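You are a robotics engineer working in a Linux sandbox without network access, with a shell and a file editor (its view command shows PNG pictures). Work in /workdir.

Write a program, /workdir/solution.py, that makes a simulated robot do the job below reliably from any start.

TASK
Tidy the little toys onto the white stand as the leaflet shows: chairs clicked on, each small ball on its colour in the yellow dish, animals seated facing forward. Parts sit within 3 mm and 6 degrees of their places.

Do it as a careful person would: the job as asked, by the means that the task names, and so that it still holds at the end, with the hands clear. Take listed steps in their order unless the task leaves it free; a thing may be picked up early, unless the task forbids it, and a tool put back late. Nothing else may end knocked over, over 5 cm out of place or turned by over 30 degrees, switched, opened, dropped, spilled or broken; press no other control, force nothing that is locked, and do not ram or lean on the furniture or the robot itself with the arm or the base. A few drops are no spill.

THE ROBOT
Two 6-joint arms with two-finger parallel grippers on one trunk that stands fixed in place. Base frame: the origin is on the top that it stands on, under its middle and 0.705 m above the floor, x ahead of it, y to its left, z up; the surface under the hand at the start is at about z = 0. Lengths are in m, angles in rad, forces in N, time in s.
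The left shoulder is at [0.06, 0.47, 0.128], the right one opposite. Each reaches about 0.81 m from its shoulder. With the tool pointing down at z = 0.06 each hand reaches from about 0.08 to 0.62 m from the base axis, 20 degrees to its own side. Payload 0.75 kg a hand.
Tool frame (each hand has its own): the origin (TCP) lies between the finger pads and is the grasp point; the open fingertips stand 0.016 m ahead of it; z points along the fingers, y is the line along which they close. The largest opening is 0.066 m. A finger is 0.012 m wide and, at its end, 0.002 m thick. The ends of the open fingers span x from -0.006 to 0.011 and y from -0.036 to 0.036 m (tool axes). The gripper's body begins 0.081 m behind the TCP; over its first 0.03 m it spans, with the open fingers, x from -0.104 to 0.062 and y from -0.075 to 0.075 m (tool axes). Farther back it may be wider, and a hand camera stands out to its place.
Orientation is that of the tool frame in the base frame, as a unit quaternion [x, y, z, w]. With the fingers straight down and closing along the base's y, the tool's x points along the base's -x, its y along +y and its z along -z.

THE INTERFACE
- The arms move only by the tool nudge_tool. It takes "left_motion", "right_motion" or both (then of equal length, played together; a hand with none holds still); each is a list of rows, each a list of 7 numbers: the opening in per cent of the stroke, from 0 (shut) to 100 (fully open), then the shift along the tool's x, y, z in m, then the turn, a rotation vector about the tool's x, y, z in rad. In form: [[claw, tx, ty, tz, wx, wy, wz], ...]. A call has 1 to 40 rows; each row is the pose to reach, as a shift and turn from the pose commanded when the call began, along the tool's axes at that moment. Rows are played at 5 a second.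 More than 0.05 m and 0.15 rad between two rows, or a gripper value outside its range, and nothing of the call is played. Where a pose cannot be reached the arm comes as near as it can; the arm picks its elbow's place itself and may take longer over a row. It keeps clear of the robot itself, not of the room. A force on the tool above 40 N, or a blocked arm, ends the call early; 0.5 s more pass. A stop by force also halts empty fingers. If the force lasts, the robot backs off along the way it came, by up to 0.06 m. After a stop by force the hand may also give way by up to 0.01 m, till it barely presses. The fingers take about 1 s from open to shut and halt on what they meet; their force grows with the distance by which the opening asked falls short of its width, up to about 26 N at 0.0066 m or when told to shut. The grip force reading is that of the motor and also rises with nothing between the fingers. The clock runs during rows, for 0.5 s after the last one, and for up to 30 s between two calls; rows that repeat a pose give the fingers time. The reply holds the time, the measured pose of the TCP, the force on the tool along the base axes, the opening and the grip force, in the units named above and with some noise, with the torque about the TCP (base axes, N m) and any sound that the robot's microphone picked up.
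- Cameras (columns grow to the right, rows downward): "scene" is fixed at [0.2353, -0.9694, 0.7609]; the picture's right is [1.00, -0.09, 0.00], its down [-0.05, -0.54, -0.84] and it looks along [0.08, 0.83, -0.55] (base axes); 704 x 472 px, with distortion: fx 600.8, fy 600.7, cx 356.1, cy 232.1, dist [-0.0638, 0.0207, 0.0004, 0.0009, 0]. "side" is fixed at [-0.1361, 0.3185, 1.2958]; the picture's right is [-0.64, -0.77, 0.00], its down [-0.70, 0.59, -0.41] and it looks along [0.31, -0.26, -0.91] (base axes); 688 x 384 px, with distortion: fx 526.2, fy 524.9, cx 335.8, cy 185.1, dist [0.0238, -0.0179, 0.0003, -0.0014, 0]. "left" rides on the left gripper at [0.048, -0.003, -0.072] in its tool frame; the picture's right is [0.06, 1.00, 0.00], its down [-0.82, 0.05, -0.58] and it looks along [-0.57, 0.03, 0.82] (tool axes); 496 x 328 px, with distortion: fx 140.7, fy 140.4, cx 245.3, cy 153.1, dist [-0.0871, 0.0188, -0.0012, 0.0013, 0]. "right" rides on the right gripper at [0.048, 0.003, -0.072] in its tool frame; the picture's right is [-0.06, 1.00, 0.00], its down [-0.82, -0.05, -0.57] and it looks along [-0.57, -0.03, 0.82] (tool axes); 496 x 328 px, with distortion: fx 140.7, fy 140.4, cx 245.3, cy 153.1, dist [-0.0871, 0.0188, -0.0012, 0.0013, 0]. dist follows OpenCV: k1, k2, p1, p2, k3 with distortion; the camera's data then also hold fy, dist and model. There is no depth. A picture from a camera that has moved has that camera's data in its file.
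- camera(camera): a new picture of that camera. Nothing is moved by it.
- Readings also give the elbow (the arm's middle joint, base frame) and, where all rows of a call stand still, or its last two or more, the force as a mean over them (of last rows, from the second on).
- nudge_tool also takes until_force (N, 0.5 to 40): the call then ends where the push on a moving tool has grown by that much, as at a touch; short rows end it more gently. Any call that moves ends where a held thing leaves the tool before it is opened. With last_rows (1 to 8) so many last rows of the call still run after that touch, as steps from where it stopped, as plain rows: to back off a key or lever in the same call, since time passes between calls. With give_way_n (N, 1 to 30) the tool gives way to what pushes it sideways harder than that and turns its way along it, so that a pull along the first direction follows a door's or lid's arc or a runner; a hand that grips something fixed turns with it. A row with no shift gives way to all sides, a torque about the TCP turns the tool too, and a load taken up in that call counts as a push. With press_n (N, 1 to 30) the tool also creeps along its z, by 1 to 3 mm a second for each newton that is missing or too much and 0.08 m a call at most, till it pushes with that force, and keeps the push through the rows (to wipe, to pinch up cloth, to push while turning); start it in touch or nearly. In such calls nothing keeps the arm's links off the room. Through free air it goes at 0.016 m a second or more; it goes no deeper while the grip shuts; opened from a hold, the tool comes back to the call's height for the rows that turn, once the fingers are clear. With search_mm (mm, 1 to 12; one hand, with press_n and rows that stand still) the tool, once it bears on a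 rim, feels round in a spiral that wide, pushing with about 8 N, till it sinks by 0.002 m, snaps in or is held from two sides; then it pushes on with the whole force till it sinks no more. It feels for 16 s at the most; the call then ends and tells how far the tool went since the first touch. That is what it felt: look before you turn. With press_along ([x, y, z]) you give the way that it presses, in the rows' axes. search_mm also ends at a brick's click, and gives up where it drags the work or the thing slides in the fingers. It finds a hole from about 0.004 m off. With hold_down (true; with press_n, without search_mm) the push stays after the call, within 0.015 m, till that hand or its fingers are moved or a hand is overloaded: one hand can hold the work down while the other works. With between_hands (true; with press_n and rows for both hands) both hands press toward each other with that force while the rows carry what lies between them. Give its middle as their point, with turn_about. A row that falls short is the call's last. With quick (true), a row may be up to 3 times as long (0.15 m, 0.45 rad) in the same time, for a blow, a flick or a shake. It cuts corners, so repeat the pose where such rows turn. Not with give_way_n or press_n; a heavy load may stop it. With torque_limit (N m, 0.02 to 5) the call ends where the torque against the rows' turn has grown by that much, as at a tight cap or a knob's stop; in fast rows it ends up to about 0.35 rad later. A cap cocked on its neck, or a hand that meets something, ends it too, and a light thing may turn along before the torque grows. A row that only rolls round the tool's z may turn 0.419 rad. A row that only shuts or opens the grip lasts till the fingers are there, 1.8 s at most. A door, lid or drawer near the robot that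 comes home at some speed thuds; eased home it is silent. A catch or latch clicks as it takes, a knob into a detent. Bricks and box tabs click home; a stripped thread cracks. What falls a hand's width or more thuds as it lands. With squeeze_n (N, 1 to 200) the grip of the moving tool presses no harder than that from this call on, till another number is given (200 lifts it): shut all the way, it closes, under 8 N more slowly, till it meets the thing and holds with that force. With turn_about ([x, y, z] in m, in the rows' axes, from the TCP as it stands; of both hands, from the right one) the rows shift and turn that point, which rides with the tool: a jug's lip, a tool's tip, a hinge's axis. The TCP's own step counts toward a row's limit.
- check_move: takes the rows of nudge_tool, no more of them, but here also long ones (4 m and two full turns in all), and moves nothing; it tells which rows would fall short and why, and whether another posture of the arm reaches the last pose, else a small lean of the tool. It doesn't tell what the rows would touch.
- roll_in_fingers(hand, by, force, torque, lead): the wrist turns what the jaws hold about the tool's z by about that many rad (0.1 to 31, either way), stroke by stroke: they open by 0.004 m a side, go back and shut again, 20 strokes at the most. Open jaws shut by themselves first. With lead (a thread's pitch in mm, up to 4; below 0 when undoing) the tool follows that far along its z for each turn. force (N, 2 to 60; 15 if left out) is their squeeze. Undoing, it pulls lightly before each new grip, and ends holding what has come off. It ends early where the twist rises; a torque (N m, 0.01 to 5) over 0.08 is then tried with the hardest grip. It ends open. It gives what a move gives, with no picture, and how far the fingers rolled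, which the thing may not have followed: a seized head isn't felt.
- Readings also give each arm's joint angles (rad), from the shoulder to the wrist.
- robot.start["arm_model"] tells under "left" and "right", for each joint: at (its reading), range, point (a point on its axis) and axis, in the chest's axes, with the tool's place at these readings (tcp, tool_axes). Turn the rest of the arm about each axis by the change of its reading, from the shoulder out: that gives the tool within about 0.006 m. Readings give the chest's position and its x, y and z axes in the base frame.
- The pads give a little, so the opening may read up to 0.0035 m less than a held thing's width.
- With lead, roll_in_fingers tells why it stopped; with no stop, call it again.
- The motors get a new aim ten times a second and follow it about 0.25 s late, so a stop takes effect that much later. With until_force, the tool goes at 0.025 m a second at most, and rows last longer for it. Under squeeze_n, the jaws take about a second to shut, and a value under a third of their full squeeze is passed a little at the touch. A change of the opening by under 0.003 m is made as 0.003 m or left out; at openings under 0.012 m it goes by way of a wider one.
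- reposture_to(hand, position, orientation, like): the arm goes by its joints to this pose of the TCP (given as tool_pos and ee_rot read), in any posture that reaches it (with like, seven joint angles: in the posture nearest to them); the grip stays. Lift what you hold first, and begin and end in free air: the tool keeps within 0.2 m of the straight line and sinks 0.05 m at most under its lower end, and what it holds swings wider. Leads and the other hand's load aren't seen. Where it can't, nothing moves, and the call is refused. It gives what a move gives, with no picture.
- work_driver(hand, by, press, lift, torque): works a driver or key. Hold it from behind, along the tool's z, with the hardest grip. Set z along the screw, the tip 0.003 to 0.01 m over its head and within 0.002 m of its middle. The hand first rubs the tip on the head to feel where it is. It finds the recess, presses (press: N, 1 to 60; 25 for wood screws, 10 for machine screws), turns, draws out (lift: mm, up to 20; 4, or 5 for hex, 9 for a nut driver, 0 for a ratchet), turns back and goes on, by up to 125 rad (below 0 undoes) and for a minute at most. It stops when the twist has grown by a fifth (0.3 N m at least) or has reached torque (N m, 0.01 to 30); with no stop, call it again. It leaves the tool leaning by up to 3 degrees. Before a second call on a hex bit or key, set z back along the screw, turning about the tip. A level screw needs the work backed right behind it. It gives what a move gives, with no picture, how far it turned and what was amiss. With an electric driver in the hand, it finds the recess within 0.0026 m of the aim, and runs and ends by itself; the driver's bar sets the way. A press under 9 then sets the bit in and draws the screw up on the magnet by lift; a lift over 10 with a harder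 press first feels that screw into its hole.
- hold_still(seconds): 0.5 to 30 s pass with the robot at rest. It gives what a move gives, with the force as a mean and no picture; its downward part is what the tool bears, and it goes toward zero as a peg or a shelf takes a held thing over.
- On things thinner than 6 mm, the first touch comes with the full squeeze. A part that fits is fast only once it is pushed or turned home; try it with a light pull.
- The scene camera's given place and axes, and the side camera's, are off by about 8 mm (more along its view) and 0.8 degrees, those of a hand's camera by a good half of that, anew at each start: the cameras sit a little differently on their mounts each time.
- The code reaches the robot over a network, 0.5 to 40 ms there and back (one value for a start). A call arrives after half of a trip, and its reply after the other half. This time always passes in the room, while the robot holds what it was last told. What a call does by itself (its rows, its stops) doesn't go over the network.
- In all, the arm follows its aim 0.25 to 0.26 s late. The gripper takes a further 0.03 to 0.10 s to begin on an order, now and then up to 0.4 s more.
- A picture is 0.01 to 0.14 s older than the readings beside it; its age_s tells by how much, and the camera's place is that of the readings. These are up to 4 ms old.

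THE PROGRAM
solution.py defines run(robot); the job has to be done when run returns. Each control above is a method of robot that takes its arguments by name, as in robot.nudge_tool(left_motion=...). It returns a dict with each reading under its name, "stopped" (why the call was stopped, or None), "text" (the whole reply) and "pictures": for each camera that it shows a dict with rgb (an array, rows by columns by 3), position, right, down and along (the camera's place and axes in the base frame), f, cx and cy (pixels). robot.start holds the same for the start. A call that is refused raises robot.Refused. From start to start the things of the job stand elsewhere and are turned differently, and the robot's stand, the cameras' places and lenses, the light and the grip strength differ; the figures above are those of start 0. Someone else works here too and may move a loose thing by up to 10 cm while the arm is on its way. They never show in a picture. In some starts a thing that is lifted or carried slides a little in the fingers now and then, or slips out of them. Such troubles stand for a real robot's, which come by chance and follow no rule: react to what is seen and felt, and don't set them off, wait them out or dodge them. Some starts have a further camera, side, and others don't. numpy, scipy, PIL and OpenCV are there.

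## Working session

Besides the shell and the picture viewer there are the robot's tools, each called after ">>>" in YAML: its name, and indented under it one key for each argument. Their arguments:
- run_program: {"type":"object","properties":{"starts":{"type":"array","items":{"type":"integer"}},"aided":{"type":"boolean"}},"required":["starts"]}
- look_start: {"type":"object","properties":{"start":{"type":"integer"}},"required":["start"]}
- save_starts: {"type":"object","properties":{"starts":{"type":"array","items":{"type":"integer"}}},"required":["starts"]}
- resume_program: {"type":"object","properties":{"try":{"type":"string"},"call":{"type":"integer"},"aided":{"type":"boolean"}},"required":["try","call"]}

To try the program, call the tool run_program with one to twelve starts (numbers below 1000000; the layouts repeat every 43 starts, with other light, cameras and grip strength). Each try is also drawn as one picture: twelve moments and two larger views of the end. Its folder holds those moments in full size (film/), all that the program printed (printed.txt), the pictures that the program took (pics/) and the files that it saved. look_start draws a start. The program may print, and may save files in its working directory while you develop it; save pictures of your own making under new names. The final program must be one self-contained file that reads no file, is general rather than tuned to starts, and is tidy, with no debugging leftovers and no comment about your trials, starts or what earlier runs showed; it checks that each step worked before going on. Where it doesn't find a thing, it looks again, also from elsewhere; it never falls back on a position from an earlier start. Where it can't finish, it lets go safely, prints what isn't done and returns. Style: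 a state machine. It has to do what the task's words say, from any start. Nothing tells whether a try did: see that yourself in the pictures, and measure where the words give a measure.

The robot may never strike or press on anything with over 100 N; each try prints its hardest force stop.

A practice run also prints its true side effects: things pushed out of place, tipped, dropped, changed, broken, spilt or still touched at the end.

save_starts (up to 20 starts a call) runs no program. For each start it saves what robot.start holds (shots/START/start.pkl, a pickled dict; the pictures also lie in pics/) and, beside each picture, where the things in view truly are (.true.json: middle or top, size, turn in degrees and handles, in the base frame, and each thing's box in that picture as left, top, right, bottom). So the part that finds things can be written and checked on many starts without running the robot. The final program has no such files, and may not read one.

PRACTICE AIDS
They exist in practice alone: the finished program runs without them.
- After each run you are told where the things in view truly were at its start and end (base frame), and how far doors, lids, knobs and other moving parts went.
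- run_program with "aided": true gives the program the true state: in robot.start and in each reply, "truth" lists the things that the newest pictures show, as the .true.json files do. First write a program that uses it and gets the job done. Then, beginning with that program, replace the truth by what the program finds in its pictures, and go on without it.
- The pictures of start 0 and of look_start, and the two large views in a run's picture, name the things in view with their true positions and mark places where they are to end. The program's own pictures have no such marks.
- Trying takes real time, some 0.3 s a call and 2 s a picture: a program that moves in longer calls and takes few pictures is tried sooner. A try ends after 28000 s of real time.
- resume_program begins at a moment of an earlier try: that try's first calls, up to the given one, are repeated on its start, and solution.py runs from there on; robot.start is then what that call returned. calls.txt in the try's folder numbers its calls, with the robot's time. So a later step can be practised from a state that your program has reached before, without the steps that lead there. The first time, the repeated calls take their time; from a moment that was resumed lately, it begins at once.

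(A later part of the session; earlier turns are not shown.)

View /workdir/v/a.png

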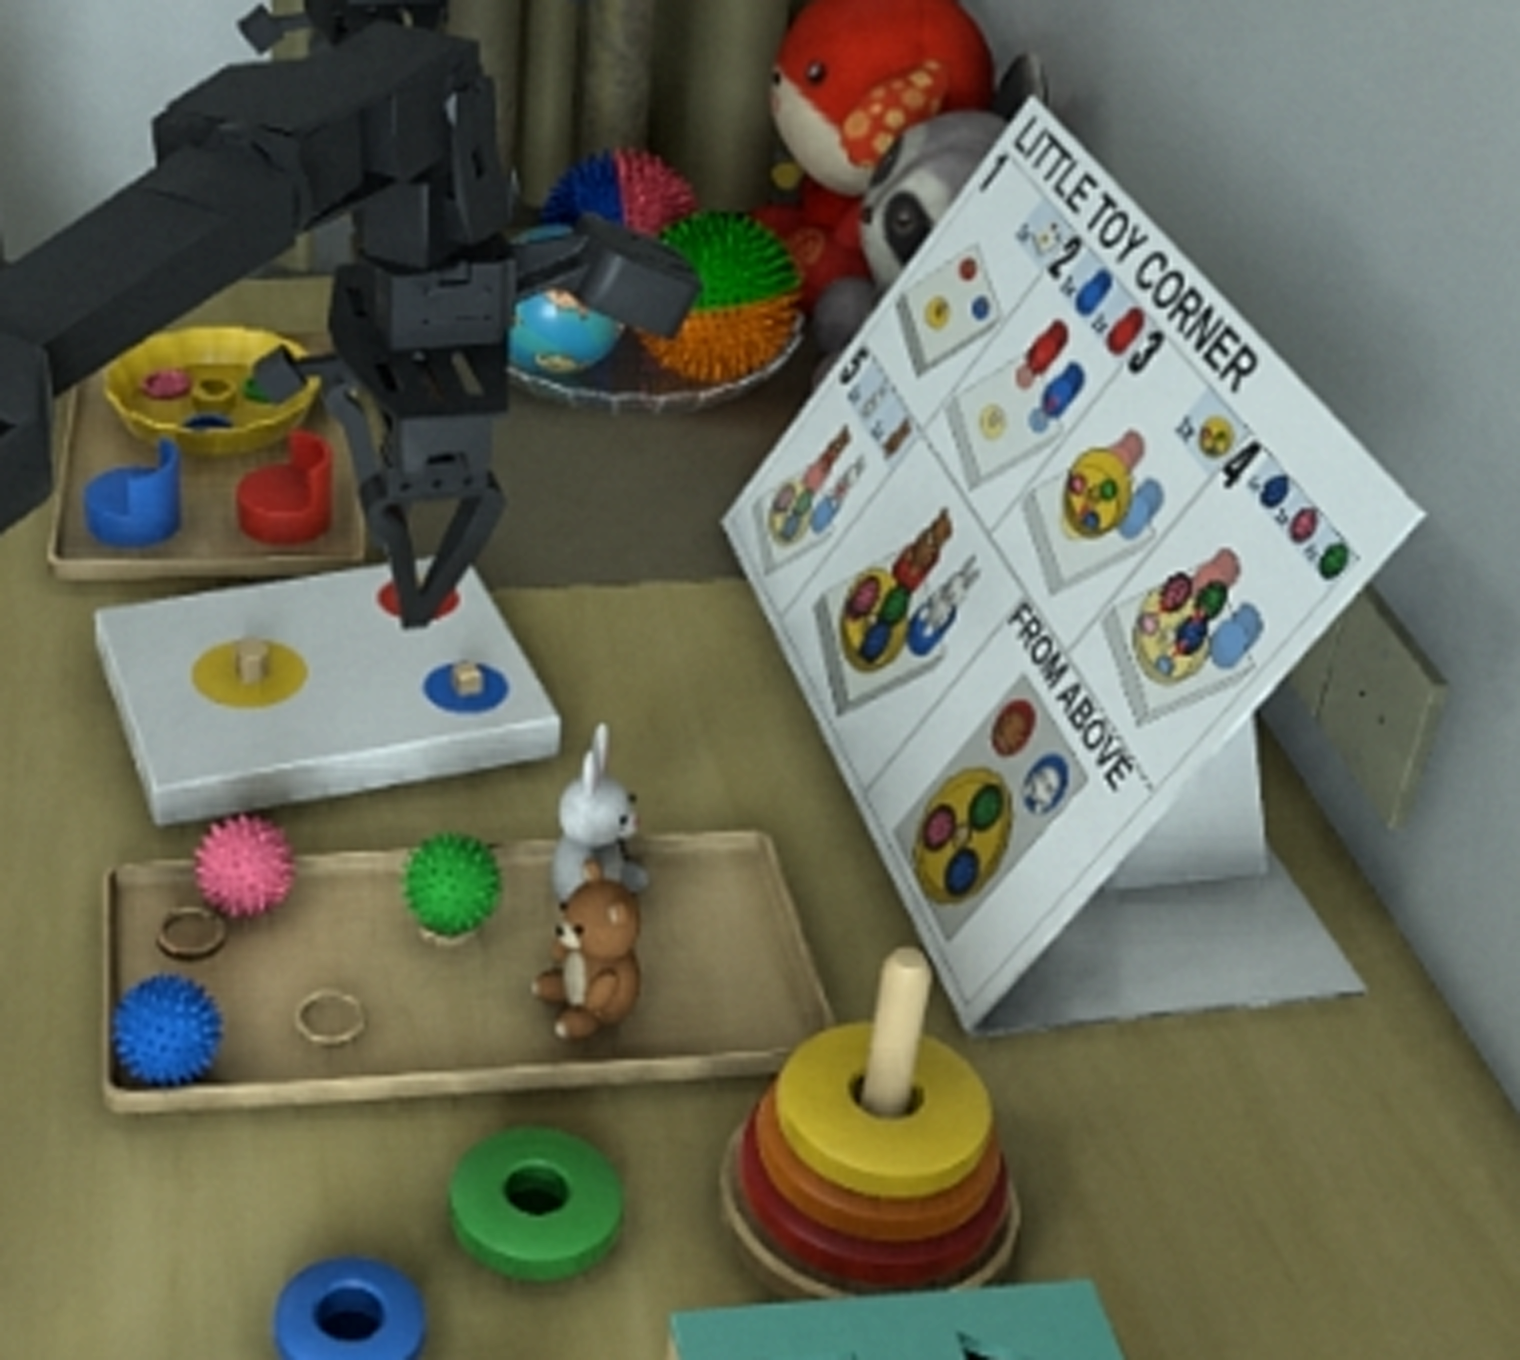

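View /workdir/v/b.png

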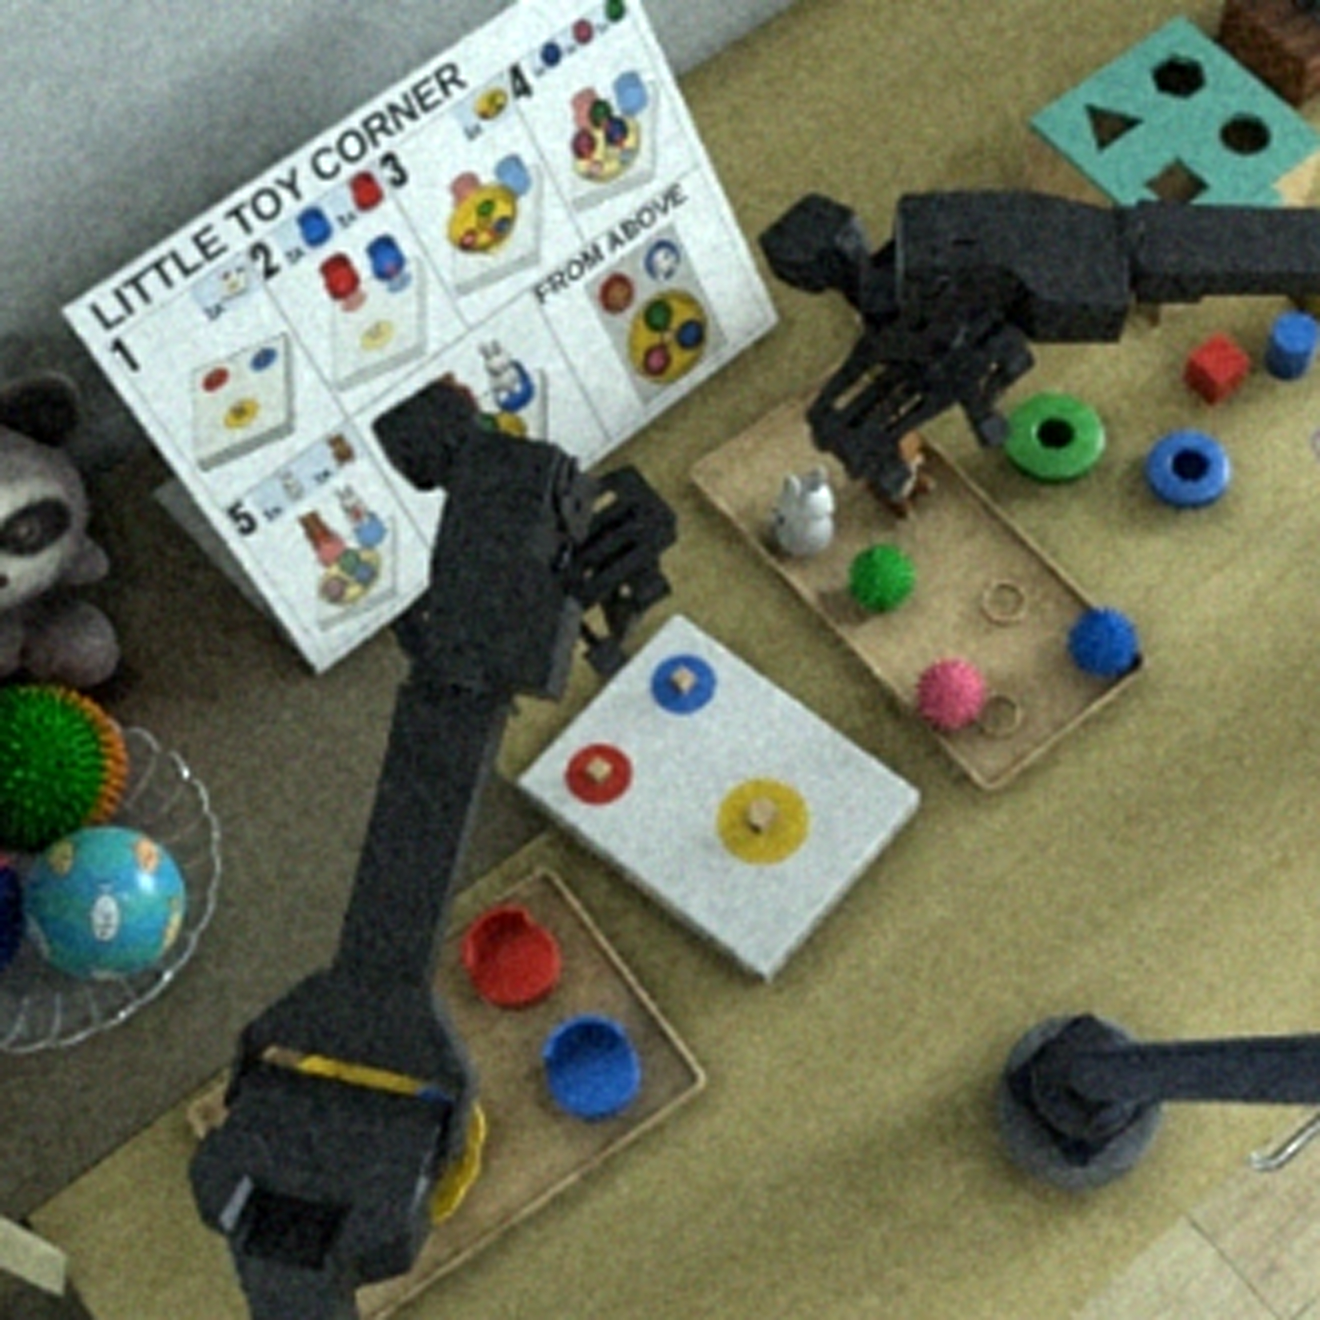

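View /workdir/v/c.png

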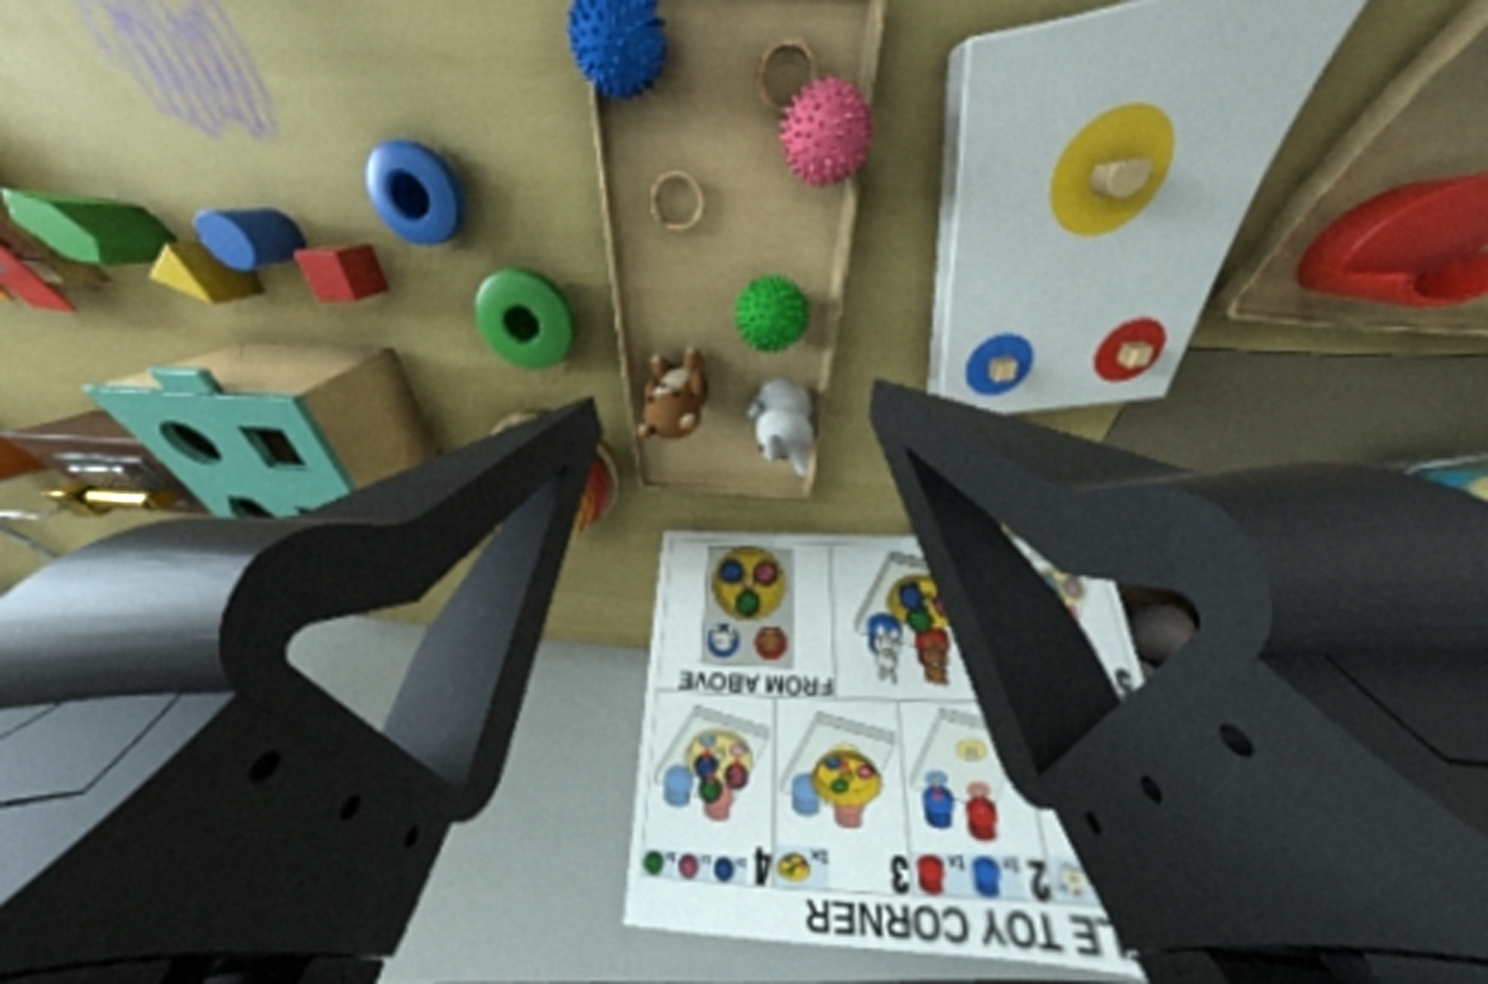

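```bash
cd /workdir && cat > tab.py <<'E'
import json,glob,pickle,numpy as np
names=['white toy stand','little yellow dish','little red chair','little blue chair','small pink spiky ball','small blue spiky ball','small green spiky ball','little brown bear','little white rabbit']
allnames={}
for s in range(46):
    T={}
    cams=[]
    for f in sorted(glob.glob(f'shots/{s}/pics/*.true.json')):
        cams.append(f.split('_')[1][:2])
        for t in json.load(open(f))['things']: T[t['name']]=t; allnames[t['name']]=allnames.get(t['name'],0)+1
    print(s,''.join(cams),' | '.join(('%s %.0f,%.0f,%.0f'%(n.split()[1 if 'ball' in n or 'chair' in n else -1][:2],T[n]['centre'][0]*1000,T[n]['centre'][1]*1000,T[n]['yaw']) if n in T else '--') for n in names))
print(allnames)
E
python3 tab.py
python3 - <<'E'
import cv2,numpy as np
ims=[cv2.imread(f'/workdir/shots/{s}/pics/000_scene.png') for s in range(1,10)]
print([i.shape for i in ims])
ims=[cv2.resize(i,(704,472)) for i in ims]
cv2.imwrite('/workdir/v/a.png',np.vstack([np.hstack(ims[i*3:i*3+3]) for i in range(3)]))
E
```

```text
0 leriscsi st 303,39,-79 | di 257,343,-68 | re 294,211,-81 | bl 206,216,-113 | pi 256,-121,145 | bl 219,-224,-90 | gr 350,-142,-90 | be 405,-203,-75 | ra 420,-131,66
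1 leriscsi st 363,85,86 | di 280,375,-65 | re 324,245,-78 | bl 236,245,-110 | pi 213,-179,-73 | bl 329,-16,167 | gr 350,-142,-90 | be 484,-210,-147 | ra 465,-129,-4
2 leriscsi st 283,77,-98 | di 280,375,-65 | re 324,245,-78 | bl 236,245,-110 | pi 223,-19,108 | bl 258,-210,-128 | gr 345,-130,-90 | be 460,-204,4 | ra 460,-128,-102
3 leriscsi st 345,122,89 | di 267,409,-66 | re 260,265,105 | bl 166,176,-6 | pi 241,-164,162 | bl 463,-132,-164 | gr 306,-87,-82 | be 197,-13,-127 | ra 493,23,-86
4 leriscsi st 287,64,-100 | di 289,373,-70 | re 322,240,-83 | bl 235,248,-115 | pi 402,-134,-169 | bl 206,-195,-93 | gr 332,-127,-83 | be 415,-176,-54 | ra 204,-76,-115
5 leriscsi st 325,75,87 | di 293,369,-68 | re 330,236,-81 | bl 242,241,-113 | pi 288,-70,137 | bl 488,62,173 | gr 343,-210,-29 | be 462,-59,-42 | ra 449,-187,-168
6 leriscsi st 343,33,-172 | di 280,375,-65 | re 190,138,90 | bl 236,245,-110 | pi 434,-135,-92 | bl 290,-202,-90 | gr 350,-142,-90 | be 405,-203,-75 | ra 483,74,-89
7 leriscsi st 330,45,-90 | di 291,363,-63 | re 340,235,-76 | bl 173,161,48 | pi 228,-117,-143 | bl 220,-221,-52 | gr 407,-149,92 | be 451,-155,155 | ra 487,-46,49
8 leriscsi st 378,67,87 | di 280,375,-65 | re 193,139,-8 | bl 236,245,-110 | pi 269,-163,-48 | bl 472,-210,87 | gr 398,-123,132 | be 405,-203,-75 | ra 210,-1,88
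9 leriscsi st 281,36,-82 | di 271,336,-62 | re 322,202,172 | bl 227,185,37 | pi 439,-165,-117 | bl 273,-141,103 | gr 360,-195,177 | be 410,-130,-87 | ra 471,88,145
10 leriscsi st 312,57,-90 | di 246,347,-96 | re 329,227,-72 | bl 249,200,-2 | pi 246,-186,73 | bl 290,-202,-90 | gr 372,-175,-6 | be 289,-137,179 | ra 479,8,-74
11 leriscsi st 375,59,-95 | di 280,375,-65 | re 209,146,165 | bl 236,245,-110 | pi 213,-204,51 | bl 450,-129,-51 | gr 350,-142,-90 | be 405,-203,-75 | ra 212,-41,166
12 leriscsi st 366,74,-97 | di 272,374,-69 | re 306,241,-82 | bl 218,248,-114 | pi 190,33,157 | bl 212,-120,-89 | gr 264,-138,-140 | be 405,-203,-75 | ra 477,-163,171
13 leriscsi st 289,51,-70 | di 291,371,-70 | re 324,238,-83 | bl 237,245,-115 | pi 234,-138,-88 | bl 451,-210,95 | gr 309,-124,21 | be 433,-145,-153 | ra 465,121,45
14 leriscsi st 284,62,-77 | di 280,375,-65 | re 324,245,-78 | bl 236,245,-110 | pi 259,-124,28 | bl 444,-202,138 | gr 396,-126,77 | be 361,-222,113 | ra 454,-33,-174
15 leriscsi st 356,147,-124 | di 280,475,-65 | re 324,345,-78 | bl 236,345,-110 | pi 289,-41,81 | bl 222,-120,43 | gr 335,-41,-90 | be 417,-117,118 | ra 451,-40,-102
16 leriscsi st 335,73,85 | di 280,375,-65 | re 324,245,-78 | bl 236,245,-110 | pi 308,-120,34 | bl 246,-203,80 | gr 350,-142,-90 | be 405,-203,-75 | ra 442,-71,-87
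17 leriscsi st 297,76,-85 | di 280,375,-65 | re 324,245,-78 | bl 236,245,-110 | pi 270,-125,57 | bl 454,-167,88 | gr 385,-222,-66 | be 495,-61,-83 | ra 497,65,-172
18 leriscsi st 363,43,-83 | di 267,369,-64 | re 313,240,-77 | bl 173,126,-135 | pi 68,-186,-97 | bl 182,39,102 | gr 350,-142,-90 | be 405,-203,-75 | ra 465,-141,-102
19 leriscsi st 347,49,5 | di 280,375,-65 | re 324,245,-78 | bl 202,137,153 | pi 251,-185,50 | bl 195,1,-91 | gr 360,-131,-92 | be 453,-205,-154 | ra 477,-39,-101
20 leriscsi st 357,46,-65 | di 292,371,-68 | re 328,239,-81 | bl 232,222,158 | pi 208,-217,94 | bl 253,-139,138 | gr 333,-199,126 | be 429,-207,60 | ra 454,-136,-101
21 leriscsi st 359,30,93 | di 268,373,-67 | re 229,226,119 | bl 166,130,-180 | pi 68,-185,-89 | bl 290,-202,-90 | gr 381,-194,4 | be 478,-220,-70 | ra 465,-141,-102
22 leriscsi st 312,28,-87 | di 297,372,-60 | re 352,246,-73 | bl 265,238,-105 | pi 230,-142,-90 | bl 402,-222,-165 | gr 321,-149,-30 | be 496,-17,-86 | ra 484,52,-75
23 leriscsi st 351,86,-89 | di 280,375,-65 | re 284,228,66 | bl 168,125,144 | pi 187,36,61 | bl 259,-182,-77 | gr 327,-131,143 | be 484,-154,-24 | ra 420,-88,-164
24 leriscsi st 297,73,-100 | di 280,375,-65 | re 324,245,-78 | bl 236,245,-110 | pi 275,-138,33 | bl 247,-213,-68 | gr 350,-142,-90 | be 443,-213,-178 | ra 320,-66,-179
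25 leriscsi st 343,48,5 | di 302,371,-63 | re 351,225,61 | bl 168,129,27 | pi 494,130,-15 | bl 331,-200,128 | gr 350,-142,-90 | be 479,-42,-61 | ra 435,-148,138
26 leriscsi st 287,50,-89 | di 265,355,-81 | re 272,218,-94 | bl 187,241,-126 | pi 77,-208,-78 | bl 290,-202,-90 | gr 350,-142,-90 | be 441,-212,25 | ra 451,13,-138
27 leriscsi st 318,64,-87 | di 276,372,-62 | re 327,244,-75 | bl 239,240,-107 | pi 406,-127,173 | bl 241,-44,-94 | gr 303,-169,174 | be 461,-208,94 | ra 487,23,-165
28 leriscsi st 304,54,-5 | di 296,372,-62 | re 341,222,134 | bl 248,218,-21 | pi 410,-209,-117 | bl 255,-207,55 | gr 318,-124,-129 | be 486,-125,-105 | ra 458,123,-91
29 leriscsi st 366,78,89 | di 292,370,-66 | re 347,221,-73 | bl 246,240,-111 | pi 198,28,-34 | bl 268,-65,74 | gr 350,-142,-90 | be 448,-78,-95 | ra 429,-218,61
30 leriscsi st 302,53,-95 | di 245,351,-71 | re 276,217,-84 | bl 188,226,-116 | pi 69,-194,95 | bl 290,-202,-90 | gr 315,-124,77 | be 458,-211,-169 | ra 474,62,93
31 leriscsi st 300,39,-170 | di 289,366,-69 | re 325,234,-82 | bl 237,239,-114 | pi 456,108,94 | bl 258,-158,-50 | gr 375,-201,-45 | be 455,-75,-170 | ra 465,-141,-102
32 leriscsi st 363,49,85 | di 261,348,-60 | re 315,222,-73 | bl 155,165,-52 | pi 332,-223,18 | bl 257,-221,-97 | gr 322,-130,132 | be 472,-217,73 | ra 404,-139,26
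33 leriscsi st 350,56,-3 | di 296,372,-62 | re 347,244,-75 | bl 259,240,-107 | pi 200,47,16 | bl 201,-31,107 | gr 344,-118,-33 | be 491,-35,111 | ra 493,112,9
34 leriscsi st 359,44,86 | di 275,368,-80 | re 283,231,-93 | bl 198,254,-125 | pi 204,18,98 | bl 217,-210,-140 | gr 323,-127,-79 | be 427,-216,15 | ra 451,-140,84
35 leriscsi st 291,74,-82 | di 278,371,-65 | re 323,222,140 | bl 234,241,-110 | pi 215,-192,60 | bl 429,-168,-65 | gr 350,-142,-90 | be 475,-3,-1 | ra 424,-218,66
36 leriscsi st 284,48,162 | di 280,375,-65 | re 324,245,-78 | bl 236,245,-110 | pi 473,-217,-85 | bl 487,39,53 | gr 350,-142,-90 | be 417,-125,81 | ra 479,113,7
37 leriscsi st 359,68,-97 | di 287,368,-61 | re 348,220,44 | bl 171,132,-23 | pi 261,-172,-85 | bl 269,-105,78 | gr 351,-123,-90 | be 405,-185,-76 | ra 470,-154,-89
38 leriscsi st 286,48,-7 | di 296,372,-66 | re 338,242,-79 | bl 250,243,-111 | pi 230,-142,-90 | bl 290,-202,-90 | gr 350,-142,-90 | be 453,1,10 | ra 487,-121,-29
39 leriscsi st 333,53,-90 | di 289,369,-87 | re 348,250,-73 | bl 260,243,-105 | pi 264,-107,148 | bl 323,-210,130 | gr 348,-133,-93 | be 465,-199,107 | ra 483,114,-105
40 leriscsi st 327,55,-83 | di 272,372,-77 | re 293,212,-61 | bl 184,238,-144 | pi 496,-36,90 | bl 236,-210,-44 | gr 350,-142,-90 | be 405,-203,-75 | ra 448,-132,-5
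41 leriscsi st 375,48,109 | di 280,375,-65 | re 324,245,-78 | bl 156,203,-43 | pi 245,-178,35 | bl 290,-202,-90 | gr 350,-142,-90 | be 357,-222,-141 | ra 285,-130,77
42 leriscsi st 374,57,-115 | di 280,375,-65 | re 324,245,-78 | bl 159,230,-47 | pi 284,-126,-31 | bl 198,75,3 | gr 352,-205,132 | be 405,-203,-75 | ra 245,-210,150
43 leriscsi st 303,39,-79 | di 257,343,-68 | re 294,211,-81 | bl 206,216,-113 | pi 256,-121,145 | bl 219,-224,-90 | gr 350,-142,-90 | be 405,-203,-75 | ra 420,-131,66
44 leriscsi st 363,85,86 | di 280,375,-65 | re 324,245,-78 | bl 236,245,-110 | pi 213,-179,-73 | bl 329,-16,167 | gr 350,-142,-90 | be 484,-210,-147 | ra 465,-129,-4
45 leriscsi st 283,77,-98 | di 280,375,-65 | re 324,245,-78 | bl 236,245,-110 | pi 223,-19,108 | bl 258,-210,-128 | gr 345,-130,-90 | be 460,-204,4 | ra 460,-128,-102
{'white toy stand': 184, 'little yellow dish': 184, 'small pink spiky ball': 184, 'small blue spiky ball': 184, 'small green spiky ball': 184, 'little brown bear': 184, 'little white rabbit': 184, 'little red chair': 184, 'little blue chair': 184, 'tray of little toys': 184, 'green stacking ring': 184, 'yellow stacking ring': 172, 'orange stacking ring': 164, 'blue stacking ring': 132, 'red stacking ring': 144, 'ring stacker': 44, 'tray of little chairs': 148, 'teal fish ball': 56, 'toy corner leaflet': 44, 'green and orange spiky ball': 16}
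[(472, 704, 3), (472, 704, 3), (472, 704, 3), (472, 704, 3), (472, 704, 3), (472, 704, 3), (472, 704, 3), (472, 704, 3), (472, 704, 3)]
```

View /workdir/v/a.png

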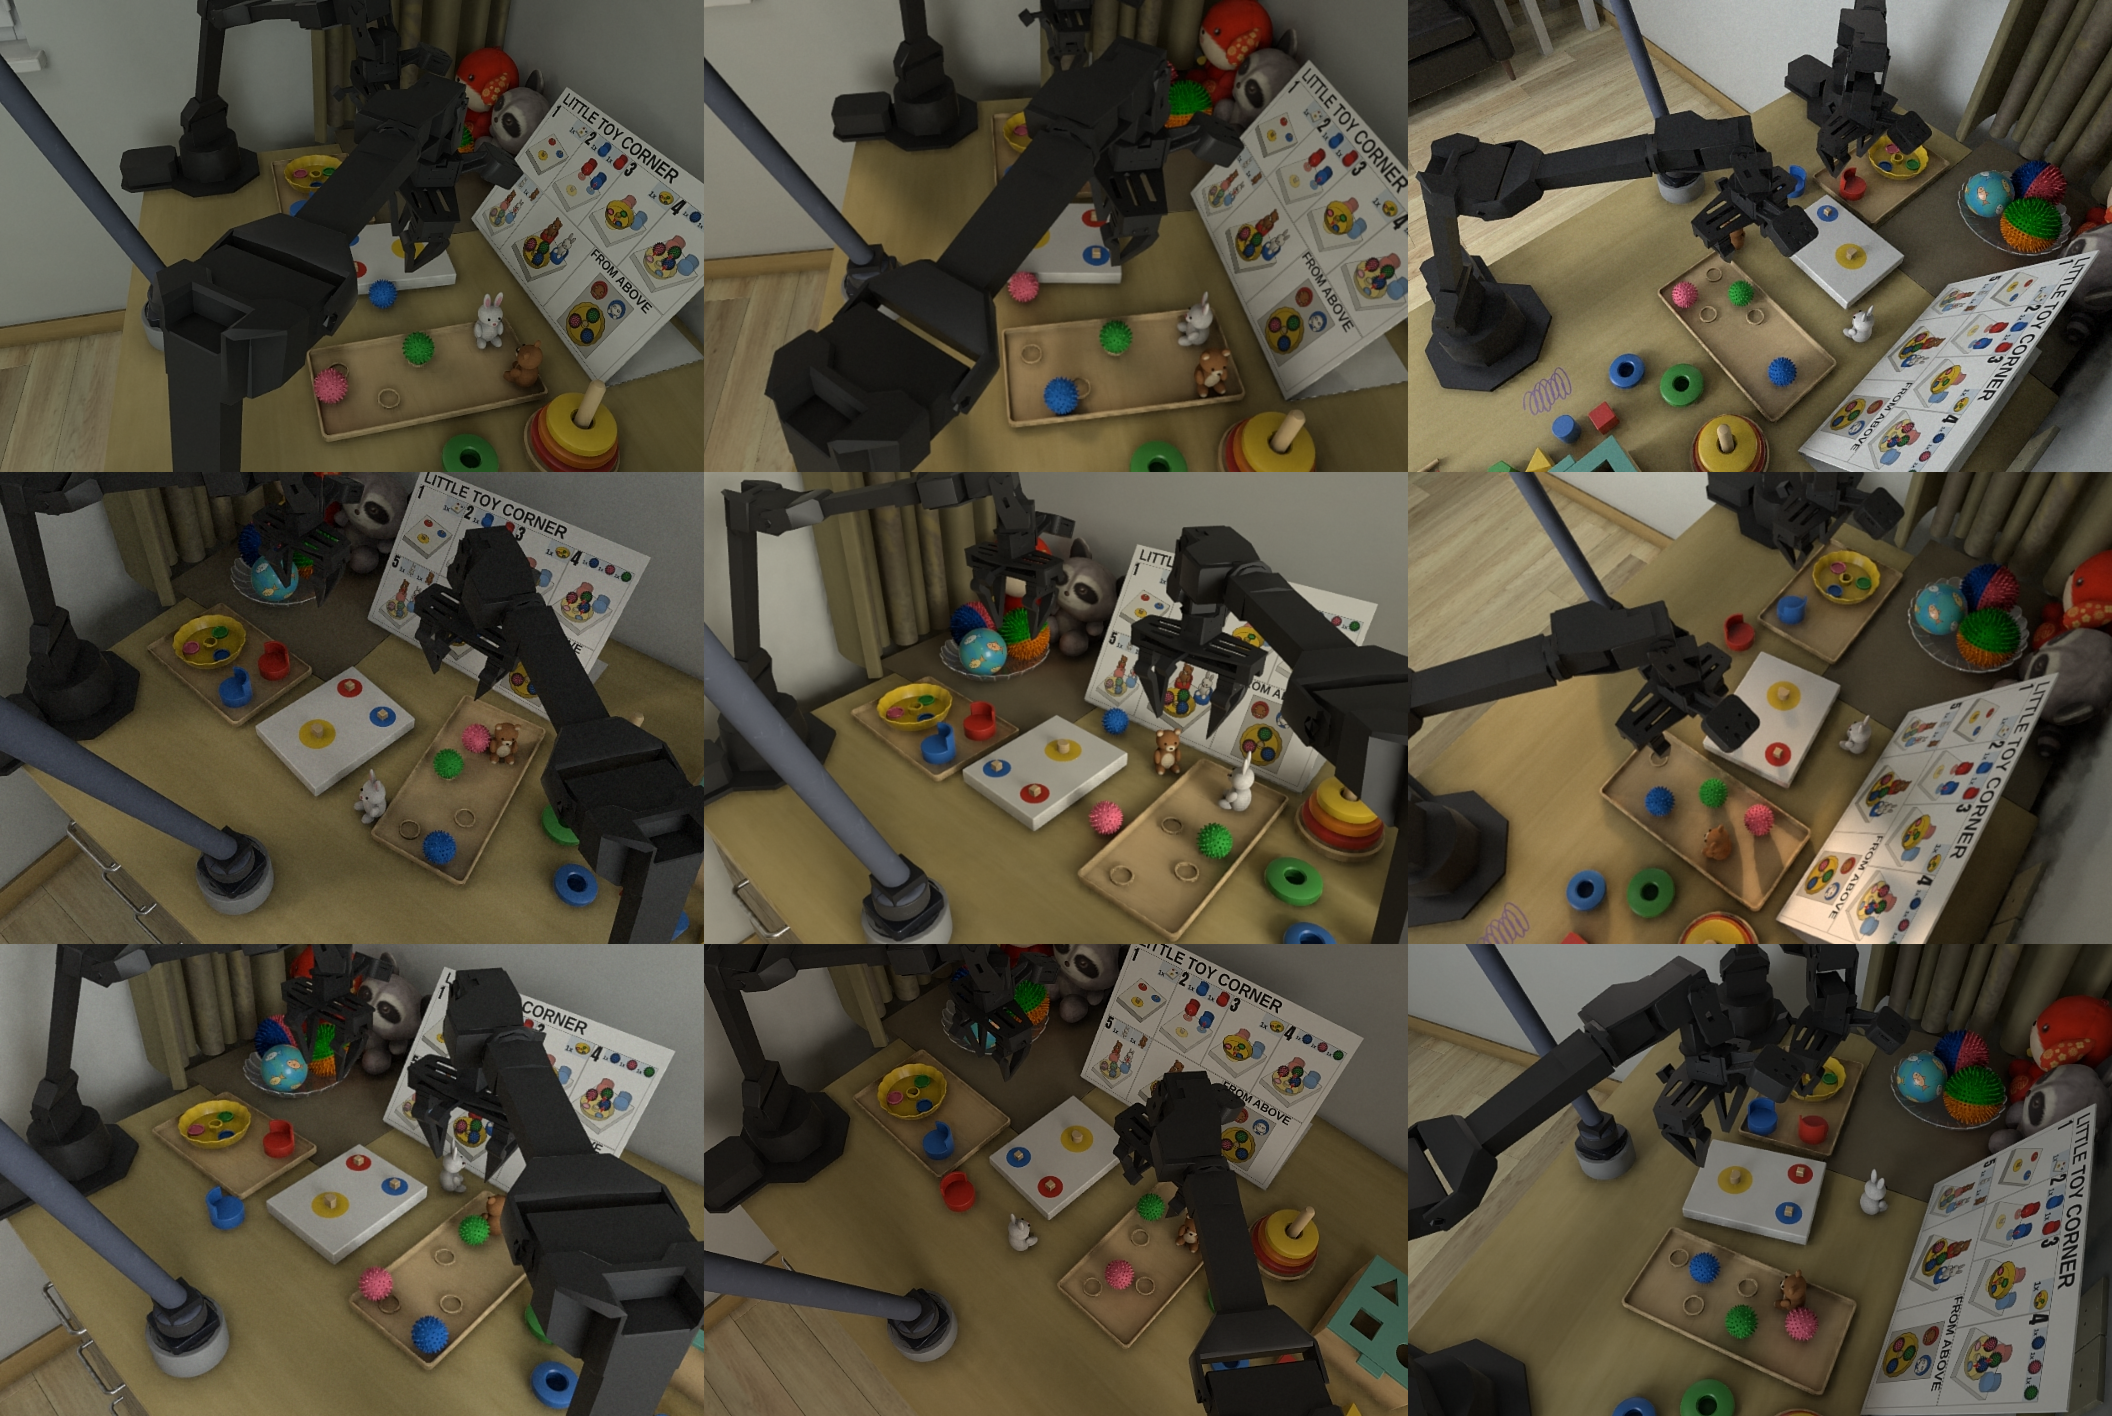

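>>> look_start:
  start: 5

```text
clock: 0.0
left_tool_pos: [0.3284, 0.1332, 0.2529]
left_ee_rot: [0.001, 1.0, 0.004, -0.004]
left_ft_force: [-0.5, 1.1, -0.1]
left_moment: [-0.04, -0.02, -0.03]
left_finger_gap: 0.0659
left_grip_force: 0.0
left_joint angles: [0.897, 0.271, 0.0, 1.129, 0.002, 1.756, 0.895]
left_elbow: [0.1461, 0.3629, 0.4009]
right_tool_pos: [0.3176, -0.1571, 0.2215]
right_ee_rot: [-0.001, 1.0, -0.005, -0.004]
right_ft_force: [0.0, -0.5, 0.4]
right_moment: [0.02, -0.02, -0.01]
right_finger_gap: 0.0659
right_grip_force: 0.0
right_joint angles: [0.883, 0.164, 0.0, 1.382, 0.0, 1.607, 0.88]
right_elbow: [0.1289, -0.3871, 0.4141]
chest position: [-0.0002, 0.0, 0.128]
chest axes: [[1.0, -0.0002, 0.0], [0.0002, 1.0, 0.0], [0.0, 0.0, 1.0]]
pictures: runs/004_start5/pics/000_scene.png, runs/004_start5/pics/000_right.png, runs/004_start5/pics/000_left.png, runs/004_start5/pics/000_side.png
```

```bash
cd /workdir && python3 - <<'E'
import json,glob,pickle,numpy as np
seen={}
for s in range(46):
    for f in sorted(glob.glob(f'shots/{s}/pics/*.true.json')):
        for t in json.load(open(f))['things']:
            if t['name'] in ('tray of little toys','tray of little chairs','toy corner leaflet','ring stacker','teal fish ball','green stacking ring','green and orange spiky ball'):
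                seen.setdefault(t['name'],{}).setdefault((tuple(t['centre']),tuple(t['size']),t['yaw'],t['tilt']),set()).add(s)
for n,d in seen.items():
    print(n)
    for k,v in list(d.items())[:8]: print('  ',k,sorted(v)[:12])
for s in range(0,46,4):
    st=pickle.load(open(f'shots/{s}/start.pkl','rb'))
    print(s,st['left_tool_pos'],st['right_tool_pos'],st['left_ee_rot'],st['chest position'],[(c,p['f'],p['rgb'].shape[:2],p['position'].tolist() if c in('scene','side') else '') for c,p in st['pictures'].items()])
E
```

```text
tray of little toys
   ((0.35, -0.172, 0.007), (0.15, 0.32, 0.014), -90.0, 0) [0, 1, 5, 6, 7, 8, 10, 11, 12, 14, 16, 17]
   ((0.345, -0.16, 0.007), (0.15, 0.32, 0.014), -90.0, 0) [2, 45]
   ((0.35, -0.122, 0.007), (0.15, 0.32, 0.014), -90.0, 0) [3]
   ((0.335, -0.157, 0.007), (0.15, 0.32, 0.014), -83.0, 0) [4]
   ((0.341, -0.165, 0.007), (0.15, 0.32, 0.014), -91.0, 0) [9]
   ((0.355, -0.164, 0.007), (0.15, 0.32, 0.014), -88.0, 0) [13]
   ((0.335, -0.071, 0.007), (0.15, 0.32, 0.014), -90.0, 0) [15]
   ((0.359, -0.161, 0.007), (0.15, 0.32, 0.014), -92.0, 0) [19]
green stacking ring
   ((0.365, -0.315, 0.009), (0.072, 0.072, 0.018), -90.0, 0) [0, 1, 2, 4, 5, 6, 7, 8, 9, 10, 11, 12]
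   ((0.365, -0.265, 0.009), (0.072, 0.072, 0.018), -90.0, 0) [3]
   ((0.365, -0.215, 0.009), (0.072, 0.072, 0.018), -90.0, 0) [15]
ring stacker
   ((0.5, -0.325, 0.072), (0.12, 0.12, 0.143), -90.0, 0) [0, 1, 18, 20, 21, 26, 31, 35, 41, 43]
   ((0.5, -0.225, 0.072), (0.12, 0.12, 0.143), -90.0, 0) [15]
tray of little chairs
   ((0.28, 0.325, 0.007), (0.27, 0.18, 0.014), -90.0, 0) [2, 6, 8, 14, 16, 17, 19, 23, 24, 36, 42, 44]
   ((0.266, 0.359, 0.007), (0.27, 0.18, 0.014), -91.0, 0) [3]
   ((0.285, 0.324, 0.007), (0.27, 0.18, 0.014), -95.0, 0) [4]
   ((0.291, 0.319, 0.007), (0.27, 0.18, 0.014), -93.0, 0) [5]
   ((0.293, 0.313, 0.007), (0.27, 0.18, 0.014), -88.0, 0) [7]
   ((0.274, 0.285, 0.007), (0.27, 0.18, 0.014), -87.0, 0) [9]
   ((0.277, 0.302, 0.007), (0.27, 0.18, 0.014), -84.0, 0) [10]
   ((0.268, 0.324, 0.007), (0.27, 0.18, 0.014), -94.0, 0) [12]
teal fish ball
   ((0.478, 0.384, 0.052), (0.095, 0.095, 0.095), -90.0, 0) [2, 9, 13, 17, 19, 22, 29, 30, 33, 35, 36, 39]
toy corner leaflet
   ((0.653, -0.035, 0.133), (0.42, 0.193, 0.265), -91.0, 0) [9]
   ((0.624, -0.03, 0.133), (0.42, 0.193, 0.265), -90.0, 0) [11]
   ((0.635, -0.045, 0.133), (0.42, 0.193, 0.265), -90.0, 0) [13, 23]
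   ((0.653, -0.029, 0.133), (0.42, 0.193, 0.265), -88.0, 0) [17]
   ((0.651, -0.034, 0.133), (0.42, 0.193, 0.265), -89.0, 0) [25]
   ((0.645, -0.036, 0.133), (0.42, 0.193, 0.265), -92.0, 0) [28]
   ((0.637, -0.018, 0.133), (0.42, 0.193, 0.265), -89.0, 0) [33]
   ((0.634, -0.038, 0.133), (0.42, 0.193, 0.265), -92.0, 0) [37]
green and orange spiky ball
   ((0.579, 0.369, 0.059), (0.109, 0.109, 0.109), 11.0, 20) [9, 22, 29, 39]
0 [0.3355, 0.1146, 0.2655] [0.3218, -0.1472, 0.2213] [0.0, 1.0, 0.005, -0.005] [-0.0001, -0.0001, 0.1279] [('scene', 600.8, (472, 704), [0.2353, -0.9694, 0.7609]), ('right', 140.7, (328, 496), ''), ('left', 140.7, (328, 496), ''), ('side', 526.2, (384, 688), [-0.1361, 0.3185, 1.2958])]
4 [0.3221, 0.1488, 0.2453] [0.3333, -0.1193, 0.2202] [0.0, 1.0, 0.004, -0.003] [0.0001, -0.0002, 0.1279] [('scene', 600.8, (472, 704), [-0.1678, -0.3548, 0.7859]), ('right', 140.7, (328, 496), ''), ('left', 140.7, (328, 496), ''), ('side', 526.2, (384, 688), [-0.1441, 0.1803, 1.3391])]
8 [0.3218, 0.1492, 0.2544] [0.3187, -0.1547, 0.2213] [0.0, 1.0, 0.004, -0.003] [0.0001, 0.0001, 0.128] [('scene', 575.9, (472, 704), [-0.0485, -0.3403, 0.8918]), ('right', 140.7, (328, 496), ''), ('left', 140.7, (328, 496), ''), ('side', 526.2, (384, 688), [-0.0442, 0.1306, 1.394])]
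12 [0.327, 0.1367, 0.2556] [0.328, -0.134, 0.2645] [0.001, 1.0, 0.004, -0.004] [0.0, -0.0, 0.1278] [('scene', 600.8, (472, 704), [0.0589, -0.4439, 0.8574]), ('right', 140.7, (328, 496), ''), ('left', 140.7, (328, 496), ''), ('side', 526.2, (384, 688), [0.6385, 0.1691, 1.3608])]
16 [0.3282, 0.1343, 0.2539] [0.3249, -0.1412, 0.2218] [0.001, 1.0, 0.005, -0.003] [-0.0001, -0.0, 0.1281] [('scene', 600.8, (472, 704), [0.1399, -0.8479, 0.9257]), ('right', 140.7, (328, 496), ''), ('left', 140.7, (328, 496), ''), ('side', 410.7, (384, 688), [0.0716, 0.1883, 1.0337])]
20 [0.3483, 0.0659, 0.22] [0.3647, -0.2045, 0.2222] [0.001, 1.0, 0.005, -0.004] [0.0, 0.0, 0.1281] [('scene', 539.6, (472, 704), [0.6701, -0.4766, 0.728]), ('right', 140.7, (328, 496), ''), ('left', 140.7, (328, 496), ''), ('side', 511.0, (384, 688), [0.1198, -0.0112, 1.0695])]
24 [0.3128, 0.1663, 0.2432] [0.3234, -0.143, 0.22] [0.001, 1.0, 0.004, -0.003] [-0.0001, -0.0001, 0.1281] [('scene', 600.8, (472, 704), [0.2228, -0.9513, 0.764]), ('right', 140.7, (328, 496), ''), ('left', 140.7, (328, 496), ''), ('side', 480.5, (384, 688), [-0.0485, 0.1988, 0.9804])]
28 [0.3281, 0.1346, 0.2211] [0.3385, -0.1041, 0.2209] [0.001, 1.0, 0.005, -0.003] [0.0001, 0.0, 0.1281] [('scene', 491.3, (472, 704), [0.6511, -0.4283, 0.7377]), ('right', 140.7, (328, 496), ''), ('left', 140.7, (328, 496), ''), ('side', 526.2, (384, 688), [-0.6003, -1.2007, 1.5499])]
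32 [0.3291, 0.1313, 0.2208] [0.3225, -0.1475, 0.2224] [0.001, 1.0, 0.005, -0.004] [-0.0001, 0.0001, 0.1278] [('scene', 519.2, (472, 704), [0.5716, -0.4188, 0.8104]), ('right', 140.7, (328, 496), ''), ('left', 140.7, (328, 496), ''), ('side', 420.9, (384, 688), [0.0439, 0.1493, 0.9942])]
36 [0.3196, 0.153, 0.2217] [0.336, -0.1112, 0.2208] [0.0, 1.0, 0.005, -0.004] [0.0001, -0.0, 0.1278] [('scene', 600.8, (472, 704), [-0.2453, -0.3706, 0.6756]), ('right', 140.7, (328, 496), ''), ('left', 140.7, (328, 496), ''), ('side', 526.2, (384, 688), [-0.0556, -0.1725, 1.326])]
40 [0.3322, 0.123, 0.2198] [0.3258, -0.1384, 0.2711] [0.001, 1.0, 0.004, -0.004] [0.0, -0.0, 0.1281] [('scene', 503.1, (472, 704), [0.6465, -0.3799, 0.7973]), ('right', 140.7, (328, 496), ''), ('left', 140.7, (328, 496), ''), ('side', 449.4, (384, 688), [0.0485, 0.1583, 0.9894])]
44 [0.3321, 0.1242, 0.2443] [0.324, -0.1437, 0.2211] [0.001, 1.0, 0.005, -0.004] [0.0, -0.0001, 0.1279] [('scene', 600.8, (472, 704), [-0.0181, -0.612, 1.1626]), ('right', 140.7, (328, 496), ''), ('left', 140.7, (328, 496), ''), ('side', 430.1, (384, 688), [0.0016, 0.1629, 1.0439])]
```

View /workdir/runs/004_start5/pics/000_scene.png

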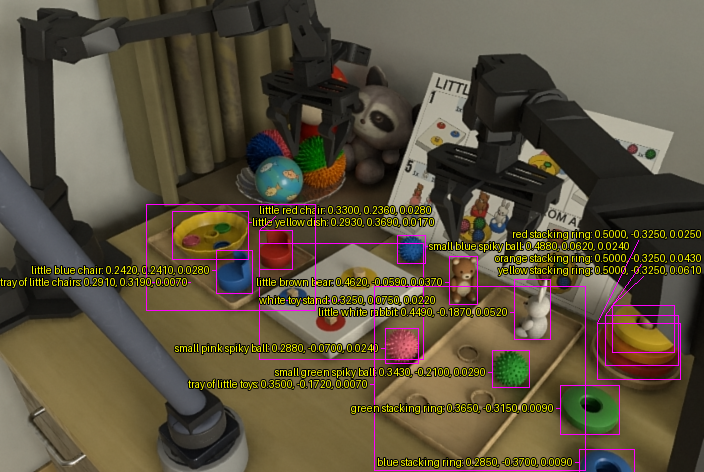

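```bash
cd /workdir && cat > leaf.py <<'E'
import pickle,json,cv2,numpy as np
def proj(p,P):
    R=np.array([p['right'],p['down'],p['along']]);X=(P-p['position'])@R.T
    K=np.array([[p['f'],0,p['cx']],[0,p['fy'],p['cy']],[0,0,1]])
    return cv2.projectPoints(X.reshape(-1,3),np.zeros(3),np.zeros(3),K,np.array(p['dist']))[0].reshape(P.shape[:-1]+(2,))
tiles=[]
for s in [0,7,9,13,17,22,25,28,33,37,39,41]:
    st=pickle.load(open(f'shots/{s}/start.pkl','rb'))
    p=st['pictures']['scene']
    u,v=np.meshgrid(np.linspace(0.23,-0.30,636),np.linspace(1.15,-0.15,450))
    P=np.stack([0.545+0.185*v,u,0.265*v],-1)
    m=proj(p,P).astype('float32')
    t=cv2.remap(p['rgb'],m[...,0],m[...,1],cv2.INTER_CUBIC)
    t=np.clip(t*(230/np.percentile(t,95)),0,255).astype('uint8')
    tiles.append(t[...,::-1])
cv2.imwrite('v/a.png',np.vstack([np.hstack(tiles[i*3:i*3+3]) for i in range(4)]))
E
python3 leaf.py
```

```text
(no output)
```

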